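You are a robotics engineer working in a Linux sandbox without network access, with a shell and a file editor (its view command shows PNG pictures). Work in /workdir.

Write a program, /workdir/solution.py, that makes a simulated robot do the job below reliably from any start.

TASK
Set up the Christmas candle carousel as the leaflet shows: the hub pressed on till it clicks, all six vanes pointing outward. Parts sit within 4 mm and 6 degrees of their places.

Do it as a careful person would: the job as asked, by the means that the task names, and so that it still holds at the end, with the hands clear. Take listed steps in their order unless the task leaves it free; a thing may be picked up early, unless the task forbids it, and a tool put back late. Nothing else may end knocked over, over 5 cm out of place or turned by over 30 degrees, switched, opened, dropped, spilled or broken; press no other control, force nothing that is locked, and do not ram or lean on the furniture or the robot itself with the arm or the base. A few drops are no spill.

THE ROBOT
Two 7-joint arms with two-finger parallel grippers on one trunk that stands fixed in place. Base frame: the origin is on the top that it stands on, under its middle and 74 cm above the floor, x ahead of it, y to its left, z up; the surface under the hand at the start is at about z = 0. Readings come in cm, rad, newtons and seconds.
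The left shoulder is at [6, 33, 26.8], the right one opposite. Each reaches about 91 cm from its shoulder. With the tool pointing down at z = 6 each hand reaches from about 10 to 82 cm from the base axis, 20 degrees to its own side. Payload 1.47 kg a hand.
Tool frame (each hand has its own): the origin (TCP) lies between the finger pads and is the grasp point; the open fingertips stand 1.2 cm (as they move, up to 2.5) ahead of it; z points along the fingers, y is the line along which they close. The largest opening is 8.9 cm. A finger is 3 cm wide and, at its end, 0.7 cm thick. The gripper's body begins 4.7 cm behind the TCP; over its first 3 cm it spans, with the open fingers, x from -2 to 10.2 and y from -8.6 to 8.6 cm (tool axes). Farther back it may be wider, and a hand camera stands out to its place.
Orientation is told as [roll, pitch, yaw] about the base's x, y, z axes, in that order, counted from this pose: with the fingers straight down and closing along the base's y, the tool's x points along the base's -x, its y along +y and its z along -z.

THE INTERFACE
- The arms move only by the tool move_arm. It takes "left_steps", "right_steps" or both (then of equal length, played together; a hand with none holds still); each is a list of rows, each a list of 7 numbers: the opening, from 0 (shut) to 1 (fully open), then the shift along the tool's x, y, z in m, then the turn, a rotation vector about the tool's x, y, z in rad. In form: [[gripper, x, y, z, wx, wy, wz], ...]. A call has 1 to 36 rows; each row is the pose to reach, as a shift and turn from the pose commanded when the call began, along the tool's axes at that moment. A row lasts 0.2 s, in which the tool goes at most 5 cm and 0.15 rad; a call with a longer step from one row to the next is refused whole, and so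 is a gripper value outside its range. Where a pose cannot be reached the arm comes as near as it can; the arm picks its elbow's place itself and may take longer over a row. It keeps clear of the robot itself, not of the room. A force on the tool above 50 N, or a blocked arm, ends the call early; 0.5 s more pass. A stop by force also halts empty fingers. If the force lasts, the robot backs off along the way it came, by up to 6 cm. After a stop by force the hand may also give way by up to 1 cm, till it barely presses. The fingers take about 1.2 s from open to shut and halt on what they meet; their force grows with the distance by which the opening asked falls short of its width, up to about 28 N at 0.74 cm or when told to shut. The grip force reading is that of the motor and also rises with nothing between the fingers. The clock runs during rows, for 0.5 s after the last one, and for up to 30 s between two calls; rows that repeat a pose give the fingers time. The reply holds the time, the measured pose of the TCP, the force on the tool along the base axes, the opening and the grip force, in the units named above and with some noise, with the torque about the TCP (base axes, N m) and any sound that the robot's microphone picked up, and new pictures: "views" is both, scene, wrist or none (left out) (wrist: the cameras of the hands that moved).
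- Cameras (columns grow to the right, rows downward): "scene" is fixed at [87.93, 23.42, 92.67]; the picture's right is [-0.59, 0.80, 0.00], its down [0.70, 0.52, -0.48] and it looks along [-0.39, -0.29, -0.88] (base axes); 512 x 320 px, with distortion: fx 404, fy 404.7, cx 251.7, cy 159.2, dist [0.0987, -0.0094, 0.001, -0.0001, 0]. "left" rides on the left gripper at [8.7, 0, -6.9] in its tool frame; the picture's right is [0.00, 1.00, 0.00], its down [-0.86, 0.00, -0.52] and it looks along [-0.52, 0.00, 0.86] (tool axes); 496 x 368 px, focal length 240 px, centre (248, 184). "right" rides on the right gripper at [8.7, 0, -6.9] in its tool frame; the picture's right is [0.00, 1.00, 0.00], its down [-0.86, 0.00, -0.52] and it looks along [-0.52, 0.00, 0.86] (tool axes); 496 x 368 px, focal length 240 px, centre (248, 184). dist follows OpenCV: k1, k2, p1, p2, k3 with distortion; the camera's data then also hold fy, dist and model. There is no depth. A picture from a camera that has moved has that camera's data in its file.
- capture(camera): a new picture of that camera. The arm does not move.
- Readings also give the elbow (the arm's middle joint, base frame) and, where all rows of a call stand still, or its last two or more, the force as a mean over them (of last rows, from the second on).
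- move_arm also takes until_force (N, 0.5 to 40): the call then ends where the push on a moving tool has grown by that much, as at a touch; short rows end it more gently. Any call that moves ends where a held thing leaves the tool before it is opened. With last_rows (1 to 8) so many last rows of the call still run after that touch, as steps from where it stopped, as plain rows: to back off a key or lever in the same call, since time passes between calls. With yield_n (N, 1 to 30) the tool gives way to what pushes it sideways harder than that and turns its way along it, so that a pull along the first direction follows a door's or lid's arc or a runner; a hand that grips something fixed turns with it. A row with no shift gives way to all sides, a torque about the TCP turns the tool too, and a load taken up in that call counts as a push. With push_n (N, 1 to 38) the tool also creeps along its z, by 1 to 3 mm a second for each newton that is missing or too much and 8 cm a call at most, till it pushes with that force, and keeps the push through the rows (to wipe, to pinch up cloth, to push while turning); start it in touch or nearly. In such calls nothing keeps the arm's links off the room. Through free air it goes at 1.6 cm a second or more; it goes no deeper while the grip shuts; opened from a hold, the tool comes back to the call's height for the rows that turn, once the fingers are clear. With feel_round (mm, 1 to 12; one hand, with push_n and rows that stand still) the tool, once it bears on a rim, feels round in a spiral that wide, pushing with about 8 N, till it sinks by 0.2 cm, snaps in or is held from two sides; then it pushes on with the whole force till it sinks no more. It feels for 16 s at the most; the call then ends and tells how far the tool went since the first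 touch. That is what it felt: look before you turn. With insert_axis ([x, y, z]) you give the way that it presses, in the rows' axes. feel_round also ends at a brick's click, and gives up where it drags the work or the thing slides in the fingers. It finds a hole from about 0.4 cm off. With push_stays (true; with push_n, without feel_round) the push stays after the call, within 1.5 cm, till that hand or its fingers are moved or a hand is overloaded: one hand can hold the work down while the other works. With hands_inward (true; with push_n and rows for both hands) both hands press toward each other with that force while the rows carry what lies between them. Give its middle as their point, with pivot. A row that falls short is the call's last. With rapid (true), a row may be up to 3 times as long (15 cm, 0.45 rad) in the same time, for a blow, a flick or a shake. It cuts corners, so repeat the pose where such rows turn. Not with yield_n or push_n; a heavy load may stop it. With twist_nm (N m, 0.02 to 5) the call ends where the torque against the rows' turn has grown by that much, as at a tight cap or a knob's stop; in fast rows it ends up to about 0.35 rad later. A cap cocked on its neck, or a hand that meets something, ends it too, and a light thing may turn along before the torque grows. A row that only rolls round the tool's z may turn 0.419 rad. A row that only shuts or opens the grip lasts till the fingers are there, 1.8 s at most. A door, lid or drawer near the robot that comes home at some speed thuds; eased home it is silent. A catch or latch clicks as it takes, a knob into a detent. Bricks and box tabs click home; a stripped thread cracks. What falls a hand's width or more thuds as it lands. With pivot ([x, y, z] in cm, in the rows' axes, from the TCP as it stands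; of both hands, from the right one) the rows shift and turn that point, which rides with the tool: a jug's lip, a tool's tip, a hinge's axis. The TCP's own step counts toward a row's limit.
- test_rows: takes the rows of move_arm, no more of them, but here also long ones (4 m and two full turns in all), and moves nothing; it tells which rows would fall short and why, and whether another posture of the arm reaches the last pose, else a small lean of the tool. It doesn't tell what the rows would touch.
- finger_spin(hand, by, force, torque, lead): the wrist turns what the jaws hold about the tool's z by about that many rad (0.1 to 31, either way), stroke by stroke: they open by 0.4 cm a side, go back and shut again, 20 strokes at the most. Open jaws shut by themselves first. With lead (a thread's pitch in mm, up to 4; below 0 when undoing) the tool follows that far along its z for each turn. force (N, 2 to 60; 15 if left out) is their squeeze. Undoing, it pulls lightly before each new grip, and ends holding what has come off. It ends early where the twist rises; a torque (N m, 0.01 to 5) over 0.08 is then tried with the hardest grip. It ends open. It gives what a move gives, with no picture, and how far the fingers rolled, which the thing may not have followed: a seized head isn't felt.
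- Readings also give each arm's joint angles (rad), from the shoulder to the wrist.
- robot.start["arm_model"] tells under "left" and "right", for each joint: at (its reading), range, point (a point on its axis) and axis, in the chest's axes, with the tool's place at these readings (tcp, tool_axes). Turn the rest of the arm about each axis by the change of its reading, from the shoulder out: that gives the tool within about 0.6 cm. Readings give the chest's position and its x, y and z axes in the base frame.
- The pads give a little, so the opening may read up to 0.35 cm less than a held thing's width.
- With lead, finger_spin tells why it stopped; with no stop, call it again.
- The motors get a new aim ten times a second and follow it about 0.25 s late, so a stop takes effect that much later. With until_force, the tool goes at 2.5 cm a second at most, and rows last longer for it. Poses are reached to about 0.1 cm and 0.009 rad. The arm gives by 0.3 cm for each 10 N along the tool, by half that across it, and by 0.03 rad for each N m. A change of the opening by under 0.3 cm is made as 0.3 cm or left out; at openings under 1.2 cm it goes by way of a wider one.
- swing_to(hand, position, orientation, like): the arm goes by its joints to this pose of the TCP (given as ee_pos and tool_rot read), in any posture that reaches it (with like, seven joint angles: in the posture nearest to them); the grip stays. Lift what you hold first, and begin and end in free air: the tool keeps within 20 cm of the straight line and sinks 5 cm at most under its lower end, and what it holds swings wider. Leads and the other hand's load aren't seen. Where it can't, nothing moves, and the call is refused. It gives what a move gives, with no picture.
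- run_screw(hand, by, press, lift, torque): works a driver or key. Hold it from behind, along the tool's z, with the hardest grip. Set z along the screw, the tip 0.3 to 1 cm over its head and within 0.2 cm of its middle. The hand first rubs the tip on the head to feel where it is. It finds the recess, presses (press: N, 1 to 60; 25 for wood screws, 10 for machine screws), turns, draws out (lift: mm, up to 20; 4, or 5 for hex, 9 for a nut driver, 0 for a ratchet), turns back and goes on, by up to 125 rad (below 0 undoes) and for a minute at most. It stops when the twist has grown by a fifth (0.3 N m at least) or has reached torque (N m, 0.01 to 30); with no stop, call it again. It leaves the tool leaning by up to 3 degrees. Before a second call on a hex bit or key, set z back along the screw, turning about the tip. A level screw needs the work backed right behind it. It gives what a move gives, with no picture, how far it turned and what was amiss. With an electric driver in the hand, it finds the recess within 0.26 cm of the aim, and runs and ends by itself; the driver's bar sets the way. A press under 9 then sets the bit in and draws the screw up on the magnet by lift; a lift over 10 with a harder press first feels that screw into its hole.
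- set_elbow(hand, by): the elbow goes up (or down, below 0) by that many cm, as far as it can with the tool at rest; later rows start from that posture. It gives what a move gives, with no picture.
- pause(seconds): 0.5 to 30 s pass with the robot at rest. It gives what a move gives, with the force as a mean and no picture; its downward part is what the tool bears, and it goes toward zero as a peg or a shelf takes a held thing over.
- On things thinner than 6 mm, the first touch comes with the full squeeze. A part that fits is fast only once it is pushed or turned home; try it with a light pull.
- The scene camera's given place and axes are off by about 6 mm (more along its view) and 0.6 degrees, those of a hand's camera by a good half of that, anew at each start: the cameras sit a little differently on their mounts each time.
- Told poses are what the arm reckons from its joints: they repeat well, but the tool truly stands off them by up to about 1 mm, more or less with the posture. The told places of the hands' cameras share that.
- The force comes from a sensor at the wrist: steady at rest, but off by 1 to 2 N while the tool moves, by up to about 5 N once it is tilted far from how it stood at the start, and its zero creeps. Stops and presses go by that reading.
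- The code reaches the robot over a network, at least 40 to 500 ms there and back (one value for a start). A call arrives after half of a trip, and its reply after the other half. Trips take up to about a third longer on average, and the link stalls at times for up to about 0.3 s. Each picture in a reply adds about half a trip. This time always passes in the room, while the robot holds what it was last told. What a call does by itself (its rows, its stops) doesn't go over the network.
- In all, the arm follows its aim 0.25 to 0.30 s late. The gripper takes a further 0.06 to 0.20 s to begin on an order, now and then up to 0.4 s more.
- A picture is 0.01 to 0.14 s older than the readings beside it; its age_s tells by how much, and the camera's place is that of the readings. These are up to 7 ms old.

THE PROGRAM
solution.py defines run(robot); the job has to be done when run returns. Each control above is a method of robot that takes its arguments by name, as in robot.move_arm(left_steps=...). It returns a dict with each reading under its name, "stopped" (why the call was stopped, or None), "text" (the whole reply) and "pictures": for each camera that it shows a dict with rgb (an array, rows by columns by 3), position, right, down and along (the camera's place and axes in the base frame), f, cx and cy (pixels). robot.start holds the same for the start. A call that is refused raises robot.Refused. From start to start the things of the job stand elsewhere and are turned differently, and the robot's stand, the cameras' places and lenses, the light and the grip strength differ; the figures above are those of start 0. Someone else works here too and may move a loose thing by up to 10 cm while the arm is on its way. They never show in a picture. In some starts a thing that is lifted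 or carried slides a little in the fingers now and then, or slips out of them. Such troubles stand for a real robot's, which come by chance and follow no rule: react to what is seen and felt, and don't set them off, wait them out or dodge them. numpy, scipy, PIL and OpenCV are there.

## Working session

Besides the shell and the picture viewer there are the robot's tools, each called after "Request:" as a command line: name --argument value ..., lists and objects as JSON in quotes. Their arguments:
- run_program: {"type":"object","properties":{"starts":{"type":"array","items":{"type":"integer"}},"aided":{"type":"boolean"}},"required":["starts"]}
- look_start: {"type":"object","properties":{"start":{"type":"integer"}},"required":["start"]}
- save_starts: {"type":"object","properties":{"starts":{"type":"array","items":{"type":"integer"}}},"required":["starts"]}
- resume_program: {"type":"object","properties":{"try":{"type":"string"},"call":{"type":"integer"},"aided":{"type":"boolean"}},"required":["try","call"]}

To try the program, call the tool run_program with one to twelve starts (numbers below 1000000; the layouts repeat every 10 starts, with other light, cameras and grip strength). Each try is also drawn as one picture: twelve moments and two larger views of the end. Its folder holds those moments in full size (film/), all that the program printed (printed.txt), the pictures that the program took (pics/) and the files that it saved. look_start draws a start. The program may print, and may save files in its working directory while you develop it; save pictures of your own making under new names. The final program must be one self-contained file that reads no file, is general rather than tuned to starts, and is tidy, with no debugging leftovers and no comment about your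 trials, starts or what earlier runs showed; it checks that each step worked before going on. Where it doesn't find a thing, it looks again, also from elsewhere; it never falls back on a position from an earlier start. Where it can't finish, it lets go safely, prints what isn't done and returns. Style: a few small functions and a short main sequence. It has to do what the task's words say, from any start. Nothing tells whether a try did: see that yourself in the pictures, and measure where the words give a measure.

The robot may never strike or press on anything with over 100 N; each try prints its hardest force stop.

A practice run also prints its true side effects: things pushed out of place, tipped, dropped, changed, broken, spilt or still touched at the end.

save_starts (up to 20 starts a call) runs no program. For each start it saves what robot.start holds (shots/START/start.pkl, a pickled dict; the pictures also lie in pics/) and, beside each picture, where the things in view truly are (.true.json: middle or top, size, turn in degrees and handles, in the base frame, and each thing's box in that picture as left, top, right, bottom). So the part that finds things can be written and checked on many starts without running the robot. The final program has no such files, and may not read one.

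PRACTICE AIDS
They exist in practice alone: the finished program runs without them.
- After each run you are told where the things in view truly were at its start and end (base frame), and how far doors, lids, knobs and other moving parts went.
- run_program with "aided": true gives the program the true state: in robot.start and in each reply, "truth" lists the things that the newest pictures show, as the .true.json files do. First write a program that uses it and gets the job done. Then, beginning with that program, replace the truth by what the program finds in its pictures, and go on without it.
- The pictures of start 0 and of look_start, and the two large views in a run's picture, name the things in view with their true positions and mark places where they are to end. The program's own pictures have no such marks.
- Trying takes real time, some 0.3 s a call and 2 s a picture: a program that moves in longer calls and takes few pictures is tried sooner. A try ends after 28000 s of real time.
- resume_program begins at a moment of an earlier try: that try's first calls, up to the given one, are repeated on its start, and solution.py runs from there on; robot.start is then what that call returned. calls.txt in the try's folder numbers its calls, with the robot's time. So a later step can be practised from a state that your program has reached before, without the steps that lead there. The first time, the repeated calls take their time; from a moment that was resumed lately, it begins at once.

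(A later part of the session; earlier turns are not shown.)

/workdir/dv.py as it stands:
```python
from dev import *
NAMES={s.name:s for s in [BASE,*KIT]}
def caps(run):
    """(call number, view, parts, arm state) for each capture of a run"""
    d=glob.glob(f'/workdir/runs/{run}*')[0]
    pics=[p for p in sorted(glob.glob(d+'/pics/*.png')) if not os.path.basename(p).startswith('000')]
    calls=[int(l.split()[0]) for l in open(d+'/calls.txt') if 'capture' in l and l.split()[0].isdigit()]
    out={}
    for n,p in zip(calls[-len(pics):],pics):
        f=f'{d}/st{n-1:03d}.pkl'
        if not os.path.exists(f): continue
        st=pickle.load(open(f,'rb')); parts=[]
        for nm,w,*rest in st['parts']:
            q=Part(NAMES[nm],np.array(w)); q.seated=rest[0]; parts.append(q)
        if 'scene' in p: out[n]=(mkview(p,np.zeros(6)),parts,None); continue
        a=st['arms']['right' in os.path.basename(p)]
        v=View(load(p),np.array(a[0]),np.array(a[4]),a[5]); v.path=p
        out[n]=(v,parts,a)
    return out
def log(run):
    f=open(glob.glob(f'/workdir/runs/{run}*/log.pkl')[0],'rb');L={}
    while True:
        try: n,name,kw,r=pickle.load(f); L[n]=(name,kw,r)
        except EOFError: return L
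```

```bash
cd /workdir && ls runs/ runs/012* runs/011_start1* | head -80; cat runs/012*/printed.txt | cut -c1-260 | head -150
```

```text
runs/:
002_start7
003_start0
004_start0
005_start0
007_start0
008_start0
009_start0
010_start0
011_start0
011_start1
011_start2
012_start1

runs/011_start1:
calls.txt
film
film.png
log.pkl
pics
printed.txt
solution.py
st003.pkl
st005.pkl
st007.pkl
st009.pkl
st011.pkl
st013.pkl
st016.pkl
st018.pkl
st020.pkl
st022.pkl
st024.pkl
st026.pkl
st028.pkl
st029.pkl
st039.pkl
st047.pkl
st048.pkl
st049.pkl
st060.pkl
st088.pkl
st091.pkl
st092.pkl
st102.pkl
st109.pkl
st110.pkl
st111.pkl
st121.pkl
st129.pkl
st130.pkl
st131.pkl
st141.pkl
st149.pkl
st151.pkl
st152.pkl
st159.pkl
st168.pkl
st170.pkl
st171.pkl
st181.pkl
st189.pkl
st191.pkl
st192.pkl
st202.pkl
st210.pkl
st213.pkl
st214.pkl
st221.pkl
st229.pkl
st231.pkl
st232.pkl
st240.pkl
st248.pkl
st249.pkl
st250.pkl
st257.pkl
st266.pkl
st268.pkl
st269.pkl
PICK #268 vane right [ 43.29 -43.01   2.3 ] yaw-90.2 tilt[0. 0.]
  #270 fit vane [ 43.35 -43.     2.3 ] yaw-90.0 tilt[0. 0.] moved[-0.    0.06  0.  ] [0.  0.  0.2] share 0.73 TRUE-est [-0.06  0.03  0.  ] yaw-90.0 tilt0
   #272 t551 r {'until_force': 6} [43.33, -44.53, 6.39] F[-0.2, -0.2, 0.1] g2.97 el[12.41, -34.8, 55.8] j7 1.265 
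  #276 fit hub [ 51.97 -13.43  19.01] yaw89.5 tilt[-0.4 -0.4] moved[ 0.15  0.   -0.03] [-0.4 -0.4 -0.2] share 0.84
  #276 fit vane [48.81 -7.84 24.11] yaw29.6 tilt[-0.4  0.4] moved[ 0.14 -0.02  0.  ] [-0.8 -0.1 -0. ] share 0.62 TRUE-est [-0.16 -0.1  -0.03] yaw30.0 tilt2
   #278 t567 r {'until_force': 7} [55.44, -11.5, 23.77] F[0.0, 0.3, 3.2] g1.2 el[17.1, -29.51, 54.2] j7 -0.084 
  release #279 at [ 54.24 -12.12  19.67] yaw29.6 tilt[-0.1 -0.3]
  #282 fit vane [ 54.25 -12.12  19.66] yaw29.0 tilt[0.3 0.5] moved[ 0.01 -0.   -0.01] [-0.5  0.8 -0.6] share 0.52 TRUE-est [-0.14 -0.08 -0.21] yaw30.0 tilt3
PICK #282 vane right [ 43.39 -29.98   2.3 ] yaw-90.3 tilt[0. 0.]
  #284 fit vane [ 43.34 -29.96   2.3 ] yaw-90.2 tilt[0. 0.] moved[-0.03 -0.05  0.  ] [0.  0.  0.1] share 0.82 TRUE-est [-0.02 -0.01  0.  ] yaw-90.0 tilt0
   #286 t579 r {'until_force': 6} [43.37, -31.5, 6.37] F[0.0, -0.2, -0.1] g2.81 el[11.18, -32.79, 56.1] j7 -1.532 
  #290 fit hub [ 51.89 -13.44  19.06] yaw89.9 tilt[-0.7 -0. ] moved[-0.01  0.08  0.05] [-0.3  0.3  0.5] share 0.77
  #290 fit vane [ 54.25 -14.73  24.12] yaw-30.5 tilt[-0.4 -0.4] moved[0.07 0.04 0.08] [ 0.1 -0.2 -0. ] share 0.81 TRUE-est [-0.06 -0.05 -0.04] yaw-31.0 tilt0
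   #292 t593 r {'until_force': 7} [55.38, -15.53, 23.75] F[-0.2, -0.7, 3.3] g1.2 el[15.59, -30.1, 54.81] j7 -2.26 
  release #293 at [ 54.16 -14.75  19.73] yaw-30.0 tilt[-0.8 -0. ]
  #296 fit vane [ 54.19 -14.72  19.68] yaw-30.4 tilt[ 0.6 -0.7] moved[ 0.01  0.04 -0.06] [-0.2  1.5 -0.4] share 0.72 TRUE-est [-0.03 -0.07 -0.2 ] yaw-30.0 tilt3
PICK #296 vane right [ 53.38 -43.01   2.3 ] yaw-90.5 tilt[0. 0.]
  #298 fit vane [ 53.36 -42.97   2.3 ] yaw-90.2 tilt[0. 0.] moved[-0.04 -0.02  0.  ] [0.  0.  0.3] share 0.75 TRUE-est [-0.05  0.    0.  ] yaw-90.0 tilt0
   #300 t606 r {'until_force': 6} [53.38, -44.51, 6.41] F[-0.1, -0.4, 0.0] g2.81 el[19.72, -35.01, 53.11] j7 -1.862 
  #305 fit hub [ 51.98 -13.52  19.06] yaw89.6 tilt[-0.3  0.3] moved[-0.08 -0.09 -0.  ] [ 0.4  0.3 -0.4] share 0.83
  #305 fit vane [ 51.92 -10.79  24.02] yaw90.0 tilt[-1.3  0. ] moved[ 0.04 -0.05  0.04] [-0.4 -0.1  0. ] share 0.64 TRUE-est [-0.08 -0.04 -0.02] yaw90.0 tilt1
   #307 t624 r {'until_force': 7} [51.93, -9.39, 23.78] F[-0.5, -0.2, 3.3] g1.2 el[14.7, -28.79, 54.99] j7 2.068 
  release #308 at [ 51.91 -10.94  19.74] yaw89.5 tilt[-0.3  0.3]
  #311 fit vane [ 51.96 -10.91  19.71] yaw89.7 tilt[-0.2  1.7] moved[ 0.03 -0.05 -0.02] [0.1 1.4 0.2] share 0.75 TRUE-est [-0.08 -0.07 -0.16] yaw90.0 tilt3
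PICK #311 vane right [ 63.33 -43.04   2.3 ] yaw-89.9 tilt[0. 0.]
  #314 fit vane [ 63.34 -42.97   2.3 ] yaw-90.0 tilt[0. 0.] moved[-0.07  0.01  0.  ] [ 0.   0.  -0.1] share 0.76 TRUE-est [-0.04 -0.    0.  ] yaw-90.0 tilt0
   #316 t640 r {'until_force': 6} [63.38, -44.49, 6.4] F[0.0, -0.3, 0.1] g2.81 el[26.01, -37.3, 48.4] j7 -1.752 
  #320 fit hub [ 51.96 -13.48  18.99] yaw89.3 tilt[-0.4 -0.3] moved[ 0.04  0.01 -0.07] [-0.2 -0.7 -0.2] share 0.78
  #320 fit vane [ 51.91 -16.14  24.1 ] yaw-90.0 tilt[-0.2  0.4] moved[0.01 0.02 0.03] [ 0.1 -0.1  0. ] share 0.78 TRUE-est [-0.01 -0.04 -0.03] yaw-90.0 tilt1
   #322 t654 r {'until_force': 7} [51.91, -17.65, 23.79] F[-0.7, -1.2, 5.0] g1.2 el[11.9, -31.3, 55.9] j7 -1.236 
  release #323 at [ 51.91 -16.09  19.72] yaw-90.5 tilt[-0.7 -0.3]
  #326 fit vane [ 51.94 -16.08  19.69] yaw-90.5 tilt[-0.6 -1. ] moved[-0.01  0.03 -0.02] [-0.1  0.7  0.1] share 0.51 TRUE-est [ 0.02 -0.06 -0.21] yaw-90.0 tilt3
PICK #326 vane right [ 63.36 -30.     2.3 ] yaw-90.0 tilt[0. 0.]
  #329 fit vane [ 63.4  -30.01   2.3 ] yaw-90.2 tilt[0. 0.] moved[0.01 0.04 0.  ] [ 0.   0.  -0.3] share 0.73 TRUE-est [-0.08  0.04  0.  ] yaw-90.0 tilt0
   #331 t670 r {'until_force': 6} [63.42, -31.5, 6.41] F[-0.1, -0.2, -0.2] g2.81 el[25.6, -31.4, 49.1] j7 1.559 
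  #336 fit hub [ 51.99 -13.45  19.02] yaw89.1 tilt[-1.2 -0.2] moved[ 0.04 -0.02  0.03] [-0.7  0.1 -0.2] share 0.73
  #336 fit vane [ 48.73 -18.95  23.94] yaw149.2 tilt[-1.3 -1.7] moved[ 0.02 -0.12 -0.06] [-1.6  0.1  0. ] share 0.48 TRUE-est [ 0.01 -0.13 -0.12] yaw149.0 tilt3
   #338 t688 r {'until_force': 7} [48.44, -11.38, 25.09] F[-0.1, -0.6, 0.6] g1.2 el[11.02, -30.48, 55.99] j7 -2.112 stopped in row 12 (right hand): touch
  #341 fit hub [ 51.99 -13.45  19.03] yaw89.6 tilt[-1.4 -0.1] moved[-0.01  0.    0.02] [-0.2  0.2  0.5] share 0.76
  #341 fit vane [ 48.61 -19.    23.84] yaw149.1 tilt[-1.8 -0.9] moved[-0.01 -0.03 -0.03] [-0.9  0.1 -0. ] share 0.55 TRUE-est [ 0.04 -0.11 -0.14] yaw149.0 tilt3
   #343 t698 r {'until_force': 7} [48.34, -11.28, 23.84] F[-1.6, 0.6, 4.8] g1.2 el[11.38, -30.4, 55.99] j7 -2.108 
  release #344 at [ 49.66 -12.18  19.68] yaw149.7 tilt[-1.4  0. ]
  #347 fit vane [ 49.66 -12.15  19.63] yaw149.5 tilt[-2.1  0.1] moved[ 0.02 -0.02 -0.05] [-0.3  0.6 -0.1] share 0.64 TRUE-est [ 0.02 -0.15 -0.07] yaw150.0 tilt3
PICK #347 vane right [ 53.44 -29.98   2.3 ] yaw-90.5 tilt[0. 0.]
the right arm does not reach
PICK #348 vane right [ 53.44 -29.98   2.3 ] yaw-90.5 tilt[0. 0.]
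the right arm does not reach
PICK #349 vane right [ 53.44 -29.98   2.3 ] yaw-90.5 tilt[0. 0.]
the right arm does not reach
PICK #350 vane right [ 53.44 -29.98   2.3 ] yaw-90.5 tilt[0. 0.]
the right arm does not reach
Traceback (most recent call last):
  File "solution.py", line 990, in run
    try: _main(b)
         ~~~~~^^^
  File "solution.py", line 995, in _main
    assemble(b)
    ~~~~~~~~^^^
  File "solution.py", line 895, in assemble
    install(bench, VANE, hub, hole @ seat_at(VANE, 0, 0, 2.0))
    ~~~~~~~^^^^^^^^^^^^^^^^^^^^^^^^^^^^^^^^^^^^^^^^^^^^^^^^^^^
  File "solution.py", line 985, in install
    return _install(bench,shape,host,seat)
  File "solution.py", line 867, in install
    insert(bench, arm, host, goal)
    ~~~~~~^^^^^^^^^^^^^^^^^^^^^^^^
  File "solution.py", line 820, in insert
    shape = arm.load.shape
            ^^^^^^^^^^^^^^
AttributeError: 'NoneType' object has no attribute 'shape'
```

View /workdir/start0/pics/000_scene.png

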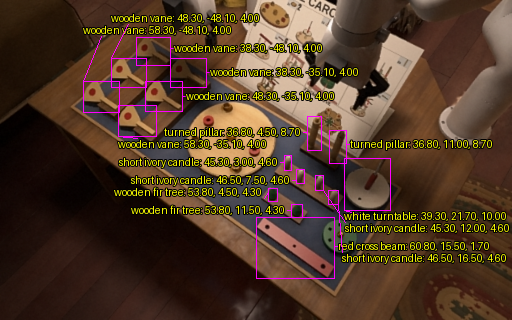

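```bash
cd /workdir && for s in 0 1 2; do echo == $s; grep -E "PICK|fit turntable|touch|release" runs/011_start$s/printed.txt | cut -c1-200 | head -42; done
```

```text
== 0
PICK #28 turntable left [39.32 21.66  1.3 ] yaw180.0 tilt[0. 0.]
  #30 fit turntable [39.38 21.69  1.3 ] yaw-179.9 tilt[0. 0.] moved[-0.06 -0.03  0.  ] [0.  0.  0.2] share 0.91 TRUE-est [-0.08  0.01  0.  ] yaw90.0 tilt0
  #40 fit turntable [ 46.79 -13.62   8.28] yaw-180.0 tilt[0.3 0.4] moved[-0.   -0.05 -0.03] [0.  0.  0.1] share 0.73 TRUE-est [-0.03 -0.05  0.12] yaw90.0 tilt0
  release #45 at [ 46.83 -13.54   3.13] yaw-180.0 tilt[-0.  -0.1]
  #48 fit turntable [ 46.82 -13.51   3.16] yaw179.8 tilt[-0.1 -0.1] moved[ 0.02 -0.04  0.03] [-0.   0.1 -0.2] share 0.72 TRUE-est [0.   0.02 0.04] yaw90.0 tilt0
PICK #48 tree left [53.79 11.47  1.4 ] yaw-90.0 tilt[0. 0.]
  #61 fit turntable [ 46.82 -13.53   3.15] yaw180.0 tilt[-0.2 -0.3] moved[-0.    0.02 -0.01] [-0.2  0.1  0.2] share 0.80 TRUE-est [0.01 0.07 0.05] yaw90.0 tilt0
  release #66 at [ 43.18 -13.62   5.43] yaw-0.2 tilt[-0.5 -0.2]
PICK #71 tree right [53.82  4.49  1.4 ] yaw90.0 tilt[0. 0.]
  #81 fit turntable [ 46.77 -13.54   3.15] yaw-179.6 tilt[-0.2 -0.1] moved[ 0.05  0.01 -0.01] [ 0.2 -0.   0.4] share 0.82 TRUE-est [0.06 0.05 0.06] yaw90.0 tilt0
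   #85 t216 r {'until_force': 10} [51.0, -13.52, 9.18] F[-0.2, 0.1, 1.0] g2.4 el[22.69, -23.81, 49.6] j7 0.185 stopped in row 19 (right hand): touch
  release #85 at [ 50.45 -13.53   5.41] yaw-179.8 tilt[ 0.2 -0.2]
PICK #88 pillar right [36.78  4.51  1.4 ] yaw120.0 tilt[0. 0.]
  release #105 at [ 46.85 -20.98   3.07] yaw89.6 tilt[ 0.1 -0.1]
PICK #108 pillar right [36.79 10.99  1.4 ] yaw-120.0 tilt[0. 0.]
  release #122 at [46.8  -6.04  3.23] yaw-90.0 tilt[0.  0.2]
PICK #126 beam left [60.82 15.49  1.  ] yaw90.0 tilt[0. 0.]
  release #142 at [ 46.76 -13.48  16.22] yaw90.4 tilt[-0.2 -0.1]
PICK #146 candle right [45.28  2.95  1.  ] yaw-90.0 tilt[0. 0.]
  release #160 at [ 53.29 -20.1    2.95] yaw-179.8 tilt[0.1 0.2]
PICK #164 candle left [46.48  7.45  1.  ] yaw30.0 tilt[0. 0.]
  release #178 at [ 40.27 -20.05   3.02] yaw-0.1 tilt[-0.1  0.1]
PICK #181 candle left [45.24 17.77  1.  ] yaw-120.0 tilt[0. 0.]
PICK #187 candle right [45.3  11.96  1.  ] yaw120.0 tilt[0. 0.]
  release #204 at [53.33 -7.03  2.99] yaw180.0 tilt[ 0.2 -0.3]
PICK #208 candle left [46.45 16.47  1.  ] yaw30.0 tilt[0. 0.]
   #224 t539 l {'until_force': 10} [39.86, -7.01, 9.22] F[0.8, -0.9, 0.4] g1.41 el[9.32, 18.8, 52.7] j7 -2.283 stopped in row 26 (left hand): touch
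  release #224 at [40.28 -7.04  3.01] yaw-0.5 tilt[-0.2  0.3]
PICK #227 hub left [52.81 22.49  1.  ] yaw150.0 tilt[0. 0.]
PICK #231 hub left [58.61 19.04  1.  ] yaw154.4 tilt[0. 0.]
   #246 t586 l {'until_force': 6} [46.84, -13.57, 21.79] F[0.7, -0.2, 0.7] g7.55 el[14.01, 13.7, 48.01] j7 -0.995 stopped in row 25 (left hand): touch
  release #247 at [ 47.05 -13.87  15.44] yaw89.6 tilt[-0.4  0.5]
PICK #251 vane right [ 38.26 -43.07   2.3 ] yaw-90.2 tilt[0. 0.]
== 1
PICK #28 turntable left [44.39 21.7   1.3 ] yaw-179.7 tilt[0. 0.]
  #30 fit turntable [44.45 21.77  1.3 ] yaw-179.8 tilt[0. 0.] moved[-0.06 -0.06  0.  ] [ 0.   0.  -0.1] share 0.88 TRUE-est [-0.15 -0.07  0.  ] yaw90.0 tilt0
  #40 fit turntable [ 51.96 -13.48   8.36] yaw179.7 tilt[-0.3  0.5] moved[ 0.01 -0.05 -0.03] [ 0.1 -0.  -0.2] share 0.72 TRUE-est [-0.22 -0.1   0.04] yaw89.0 tilt1
  release #45 at [ 52.04 -13.55   3.15] yaw-179.8 tilt[-0.3  0.4]
  #48 fit turntable [ 51.95 -13.49   3.17] yaw-179.7 tilt[-0.4  0.2] moved[ 0.09 -0.05  0.01] [-0.2  0.1  0.1] share 0.77 TRUE-est [-0.09 -0.03  0.03] yaw90.0 tilt0
PICK #48 tree left [58.95 11.55  1.4 ] yaw-90.0 tilt[0. 0.]
  #61 fit turntable [ 51.87 -13.55   3.16] yaw-179.7 tilt[-0.4 -0.1] moved[ 0.08  0.06 -0.01] [-0.2 -0.   0. ] share 0.79 TRUE-est [-0.02  0.07  0.04] yaw90.0 tilt0
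   #66 t150 l {'until_force': 10} [47.73, -13.57, 10.0] F[-0.4, -0.5, 0.4] g2.39 el[22.3, 21.18, 48.69] j7 -1.648 stopped in row 14 (left hand): touch
   #71 t157 l {'until_force': 10} [47.87, -13.66, 10.15] F[-0.8, -0.7, 1.1] g2.39 el[22.39, 21.09, 48.61] j7 -1.658 stopped in row 13 (left hand): touch
   #76 t164 l {'until_force': 10} [47.61, -13.62, 10.1] F[-0.1, -0.6, 1.6] g2.39 el[22.19, 21.1, 48.8] j7 -1.649 stopped in row 13 (left hand): touch
   #81 t172 l {'until_force': 10} [47.76, -13.62, 10.14] F[-1.7, -0.7, 1.7] g2.39 el[22.2, 21.01, 48.71] j7 -1.648 stopped in row 14 (left hand): touch
  release #86 at [ 48.24 -13.75   5.5 ] yaw0.5 tilt[-0.5  0.1]
PICK #91 tree right [58.95  4.54  1.4 ] yaw90.0 tilt[0. 0.]
  #103 fit turntable [ 51.93 -13.48   3.14] yaw-177.0 tilt[-0.3  0.1] moved[-0.06 -0.07 -0.02] [ 0.2 -0.  -0.3] share 0.74 TRUE-est [-0.08 -0.04  0.06] yaw93.0 tilt0
  release #107 at [ 55.54 -13.28   5.34] yaw-177.3 tilt[-0.4 -0.2]
PICK #110 pillar right [41.93  4.54  1.4 ] yaw150.0 tilt[0. 0.]
   #127 t257 r {'until_force': 10} [51.91, -20.97, 15.52] F[0.0, 0.0, 0.5] g1.77 el[13.61, -29.49, 55.39] j7 1.784 stopped in row 24 (right hand): touch
  release #127 at [ 51.94 -20.99   3.2 ] yaw89.7 tilt[0.3 0.1]
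PICK #130 pillar right [41.87 11.01  1.4 ] yaw-120.0 tilt[0. 0.]
  release #147 at [51.87 -5.99  3.1 ] yaw-90.3 tilt[0.3 0.3]
PICK #151 beam left [65.89 15.58  1.  ] yaw90.1 tilt[0. 0.]
  release #166 at [ 51.91 -13.51  16.26] yaw89.9 tilt[-0. -0.]
PICK #170 candle right [50.41  3.01  1.  ] yaw-90.0 tilt[0. 0.]
  release #187 at [ 58.4  -19.98   2.93] yaw179.9 tilt[-0.1  0.3]
PICK #191 candle left [51.54 16.52  1.  ] yaw60.0 tilt[0. 0.]
  release #208 at [ 45.39 -20.11   3.06] yaw0.1 tilt[-0.1  0.2]
PICK #213 candle right [51.61  7.51  1.  ] yaw150.0 tilt[0. 0.]
  release #227 at [58.41 -6.89  3.  ] yaw179.9 tilt[0.2 0.1]
PICK #231 candle left [50.35 12.01  1.  ] yaw30.0 tilt[0. 0.]
  release #246 at [45.4  -7.08  2.98] yaw-0.2 tilt[-0.1  0.4]
PICK #249 hub left [57.87 22.56  1.  ] yaw150.3 tilt[0. 0.]
   #263 t529 l {'until_force': 6} [51.9, -13.6, 21.81] F[0.3, 0.2, 0.3] g7.59 el[23.31, 18.01, 45.78] j7 -0.71 stopped in row 25 (left hand): touch
  release #264 at [ 52.12 -13.87  15.4 ] yaw89.7 tilt[-0.6  0.6]
PICK #268 vane right [ 43.29 -43.01   2.3 ] yaw-90.2 tilt[0. 0.]
== 2
PICK #28 turntable left [39.39 21.65  1.3 ] yaw-180.0 tilt[0. 0.]
  #30 fit turntable [39.31 21.68  1.3 ] yaw179.9 tilt[0. 0.] moved[ 0.08 -0.02  0.  ] [ 0.   0.  -0.2] share 0.91 TRUE-est [-0.01  0.02  0.  ] yaw90.0 tilt0
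  #40 fit turntable [ 46.98 -13.52   8.09] yaw-179.8 tilt[-0.3  0.2] moved[-0.04 -0.02 -0.01] [-0.1  0.1 -0. ] share 0.81 TRUE-est [-0.04 -0.01  0.01] yaw90.0 tilt0
  release #45 at [ 46.8  -13.49   3.17] yaw-179.8 tilt[ 0.1 -0.2]
  #48 fit turntable [ 46.82 -13.49   3.16] yaw-179.7 tilt[-0.1 -0. ] moved[-0.02 -0.   -0.01] [0.2 0.2 0.1] share 0.87 TRUE-est [-0.   -0.01  0.04] yaw90.0 tilt0
PICK #48 tree left [53.82 11.45  1.4 ] yaw-90.0 tilt[0. 0.]
  #61 fit turntable [ 46.83 -13.48   3.14] yaw-179.6 tilt[ 0.2 -0.1] moved[-0.01 -0.01 -0.01] [-0.1 -0.3 -0.9] share 0.80 TRUE-est [-0.06 -0.01  0.06] yaw90.0 tilt0
  release #66 at [ 43.28 -13.59   5.52] yaw0.3 tilt[-0.2  0. ]
PICK #71 tree right [53.83  4.47  1.4 ] yaw90.0 tilt[0. 0.]
  #83 fit turntable [ 46.85 -13.5    3.13] yaw-177.8 tilt[ 0.2 -0. ] moved[-0.02  0.03 -0.01] [0.1 0.  0.9] share 0.77 TRUE-est [-0.08  0.01  0.07] yaw92.0 tilt0
  release #88 at [ 50.58 -13.37   5.36] yaw-177.9 tilt[-0.2 -0.1]
PICK #91 pillar right [36.84  4.52  1.4 ] yaw150.0 tilt[0. 0.]
  release #107 at [ 46.9  -20.97   3.11] yaw89.8 tilt[ 0.1 -0.2]
PICK #110 pillar right [36.81 11.    1.4 ] yaw-120.0 tilt[0. 0.]
  release #126 at [46.82 -5.99  3.16] yaw-90.2 tilt[0.2 0.1]
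PICK #130 beam left [60.84 15.43  1.  ] yaw89.9 tilt[0. 0.]
  release #147 at [ 46.83 -13.63  16.37] yaw89.8 tilt[-0.1  0.1]
PICK #151 candle right [45.31  2.98  1.  ] yaw-90.0 tilt[0. 0.]
  release #168 at [ 53.32 -20.01   2.91] yaw179.6 tilt[0.1 0. ]
PICK #172 candle left [46.49 16.44  1.  ] yaw60.0 tilt[0. 0.]
  release #189 at [ 40.39 -20.06   2.94] yaw0.1 tilt[-0.1 -0.1]
PICK #194 candle right [46.51  7.48  1.  ] yaw120.0 tilt[0. 0.]
  release #211 at [53.44 -7.01  3.  ] yaw180.0 tilt[0.2 0.2]
PICK #215 candle left [45.32 11.98  1.  ] yaw30.0 tilt[0. 0.]
  release #232 at [40.38 -7.03  3.03] yaw-0.3 tilt[ 0.2 -0.2]
PICK #235 hub left [52.86 22.46  1.  ] yaw149.9 tilt[0. 0.]
   #252 t550 l {'until_force': 6} [46.85, -13.78, 21.73] F[-0.5, 0.2, 1.3] g7.6 el[18.28, 17.89, 49.31] j7 -0.742 stopped in row 25 (left hand): touch
  release #253 at [ 47.04 -14.03  15.6 ] yaw90.0 tilt[-0.9  0.9]
PICK #257 vane right [ 38.32 -43.05   2.3 ] yaw-90.2 tilt[0. 0.]
```

```bash
cd /workdir && python3 - <<'E'
from dv import *
L=log('011_start0')
n=sorted(L)[40]
print(L[n][0]); print(L[n][2].keys()); print(L[n][2]['text'][:1500])
for n in L:
    t=L[n][2].get('truth')
    if t and n>200:
        print(n, json.dumps(t)[:1500]); break
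E
cat t_survey.py; cat t_find.py | head -40
```

```text
move_arm
dict_keys(['stopped', 'text', 'time', 'left_ee_pos', 'left_tool_rot', 'left_contact_force', 'left_wrist_torque', 'left_finger_gap', 'left_grip_force', 'left_joint angles', 'left_elbow', 'right_ee_pos', 'right_tool_rot', 'right_contact_force', 'right_wrist_torque', 'right_finger_gap', 'right_grip_force', 'right_joint angles', 'right_elbow', "left joints allow a turn about the tool's z of", 'chest position', 'chest axes', 'truth'])
time: 111.6
left_ee_pos: [46.8, -13.5, 20.73]
left_tool_rot: [-0.005, -0.002, 3.14]
left_contact_force: [0.0, 0.2, -1.2]
left_wrist_torque: [-0.02, 0.0, 0.01]
left_finger_gap: 0.61
left_grip_force: 27.2
left_joint angles: [1.021, 0.548, -0.236, 1.365, 0.126, 1.25, 0.777]
left_elbow: [17.29, 16.88, 49.2]
right_ee_pos: [44.01, -42.92, 30.04]
right_tool_rot: [0.003, -0.003, -3.142]
right_contact_force: [0.0, 0.3, 0.0]
right_wrist_torque: [-0.03, 0.01, 0.0]
right_finger_gap: 8.88
right_grip_force: 0.1
right_joint angles: [0.632, -0.415, -0.74, 2.121, -0.286, 1.347, 0.002]
right_elbow: [1.39, -40.71, 55.19]
left joints allow a turn about the tool's z of: [4.014, -2.443]
chest position: [-0.01, -0.01, 26.8]
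chest axes: [[1.0, 0.0, 0.0], [0.0, 1.0, 0.0], [0.0, 0.0, 1.0]]
201 [{"name": "white turntable", "centre": [46.8, -13.5, 11.9], "size": [10.4, 10.4, 17.4], "yaw": 90.0, "tilt": 0, "foot_top_z": [3.2, 20.6]}, {"name": "wooden fir tree", "centre": [50.4, -13.5, 8.4], "size": [2.4, 2.4, 5.8], "yaw": 180.0, "tilt": 0, "foot_top_z": [5.5, 11.3]}, {"name": "wooden fir tree", "centre": [43.3, -13.5, 8.4], "size": [2.4, 2.4, 5.8], "yaw": 180.0, "tilt": 0, "foot_top_z": [5.5, 11.3]}, {"name": "turned pillar", "centre": [46.8, -21.0, 10.4], "size": [1.8, 1.8, 14.5], "yaw": 60.0, "tilt": 0, "foot_top_z": [3.1, 17.6]}, {"name": "turned pillar", "centre": [46.8, -6.0, 10.4], "size": [1.8, 1.8, 14.5], "yaw": 122.0, "tilt": 0, "foot_top_z": [3.1, 17.6]}, {"name": "red cross beam", "centre": [46.8, -13.5, 16.9], "size": [19.0, 2.8, 1.4], "yaw": 90.0, "tilt": 0, "foot_top_z": [16.2, 17.6]}, {"name": "short ivory candle", "centre": [53.3, -20.0, 6.6], "size": [1.4, 1.4, 7.2], "yaw": 16.0, "tilt": 0, "foot_top_z": [3.0, 10.2]}, {"name": "short ivory candle", "centre": [40.3, -20.0, 6.6], "size": [1.4, 1.4, 7.2], "yaw": 60.0, "tilt": 0, "foot_top_z": [3.0, 10.2]}, {"name": "short ivory candle", "centre": [53.4, -7.0, 8.7], "size": [1.4, 1.4, 7.2], "yaw": 150.0, "tilt": 0, "foot_top_z": [5.1, 12.3]}, {"name": "short ivory candle", "centre": [46.5, 16.5, 4.6], "size": [1.4, 1.4, 7.2], "yaw": 90.0, "tilt": 0, "foot_top_z": [1.0, 8.2]}, {"name": "wooden vane", "centre": [58.3, -35.1, 4.0], "size": [11.4, 5.9, 3.3], "yaw": -90.0, "tilt": 0, "foot_top_z": [2.3, 5.6]},
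from dev import *
from t_find import TR
import time
st=pickle.load(open('runs/007_start0/st028.pkl','rb'));mL,mR=[np.array(a[0]) for a in st['arms']]
V=[mkview(f'runs/007_start0/pics/{n}.png',mL if 'left' in n else mR) for n in('016_left','019_left','033_right','036_right')]
for S in (TURNTABLE,TREE,PILLAR,BEAM,CANDLE,HUB,VANE):
    t=time.time();r=search(S,V,(46.8,-13.5),(22,50),len(TR[S.name])+1)
    print(S.name,round(time.time()-t,1),[(w[:2,3].round(2).tolist(),round(float(refine(S,V,w,S.flat(.1,.01))[1]),2),colour_scores(V,np.array([[*w[:3,3],0]]),'mat',ring(5,1-S.rest,count=12)).round(2)[0].item()) for w in r])
row([v.picture['rgb'][:,:,::-1] for v in V[:3]],'v/a.png')
from dev import *
import time
TR={'turntable':[(39.3,21.7)],'tree':[(53.8,4.5),(53.8,11.5)],'pillar':[(36.8,4.5),(36.8,11)],'beam':[(60.8,15.5)],'candle':[(45.3,3),(46.5,7.5),(45.3,12),(46.5,16.5)],'hub':[(52.8,22.5)],'vane':[(x,y) for x in(38.3,48.3,58.3) for y in(-30.07,-43.07)],'base':[(46.8,-13.5)]}
if __name__=='__main__':
  for i in range(30):
    dx=5*(i%10 in(1,9));V=[mkview(f'shots/{i}/pics/000_{s}.png',np.zeros(6)) for s in('left','right','scene')]
    t=time.time();r=search(BASE,V,(50,0),(25,45));print(i,[(w[:2,3]-(46.8+dx,-13.5),round(wrap(yaw_of(w),np.pi),3)) for w in r],round(time.time()-t,1),end=' | ')
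  v=pickle.load(open('v/m1.pkl','rb'));mR,mL=v[:6].copy(),v[6:12].copy()
  f=lambda n,s,r='005',g=8.9:mkview(f'runs/{r}_start0/pics/{n}_{s}.png',mR if s=='right' else mL,g)
  V=[f('000','left'),f('000','right'),f('041','left',g=4.5),f('087','left',g=4.5),f('011','right'),f('029','left')]
  print()
  for S in (TURNTABLE,TREE,PILLAR,BEAM,CANDLE,HUB,VANE):
    t=time.time();r=search(S,V,(46.8,-13.5),(20,48),len(TR[S.name])+1)
    print(S.name,round(time.time()-t,1),[(w[:2,3].round(2).tolist(),round(float(np.degrees(yaw_of(w)))),round(float(refine(S,V,w,S.flat(.1,.01))[1]),2)) for w in r])
```

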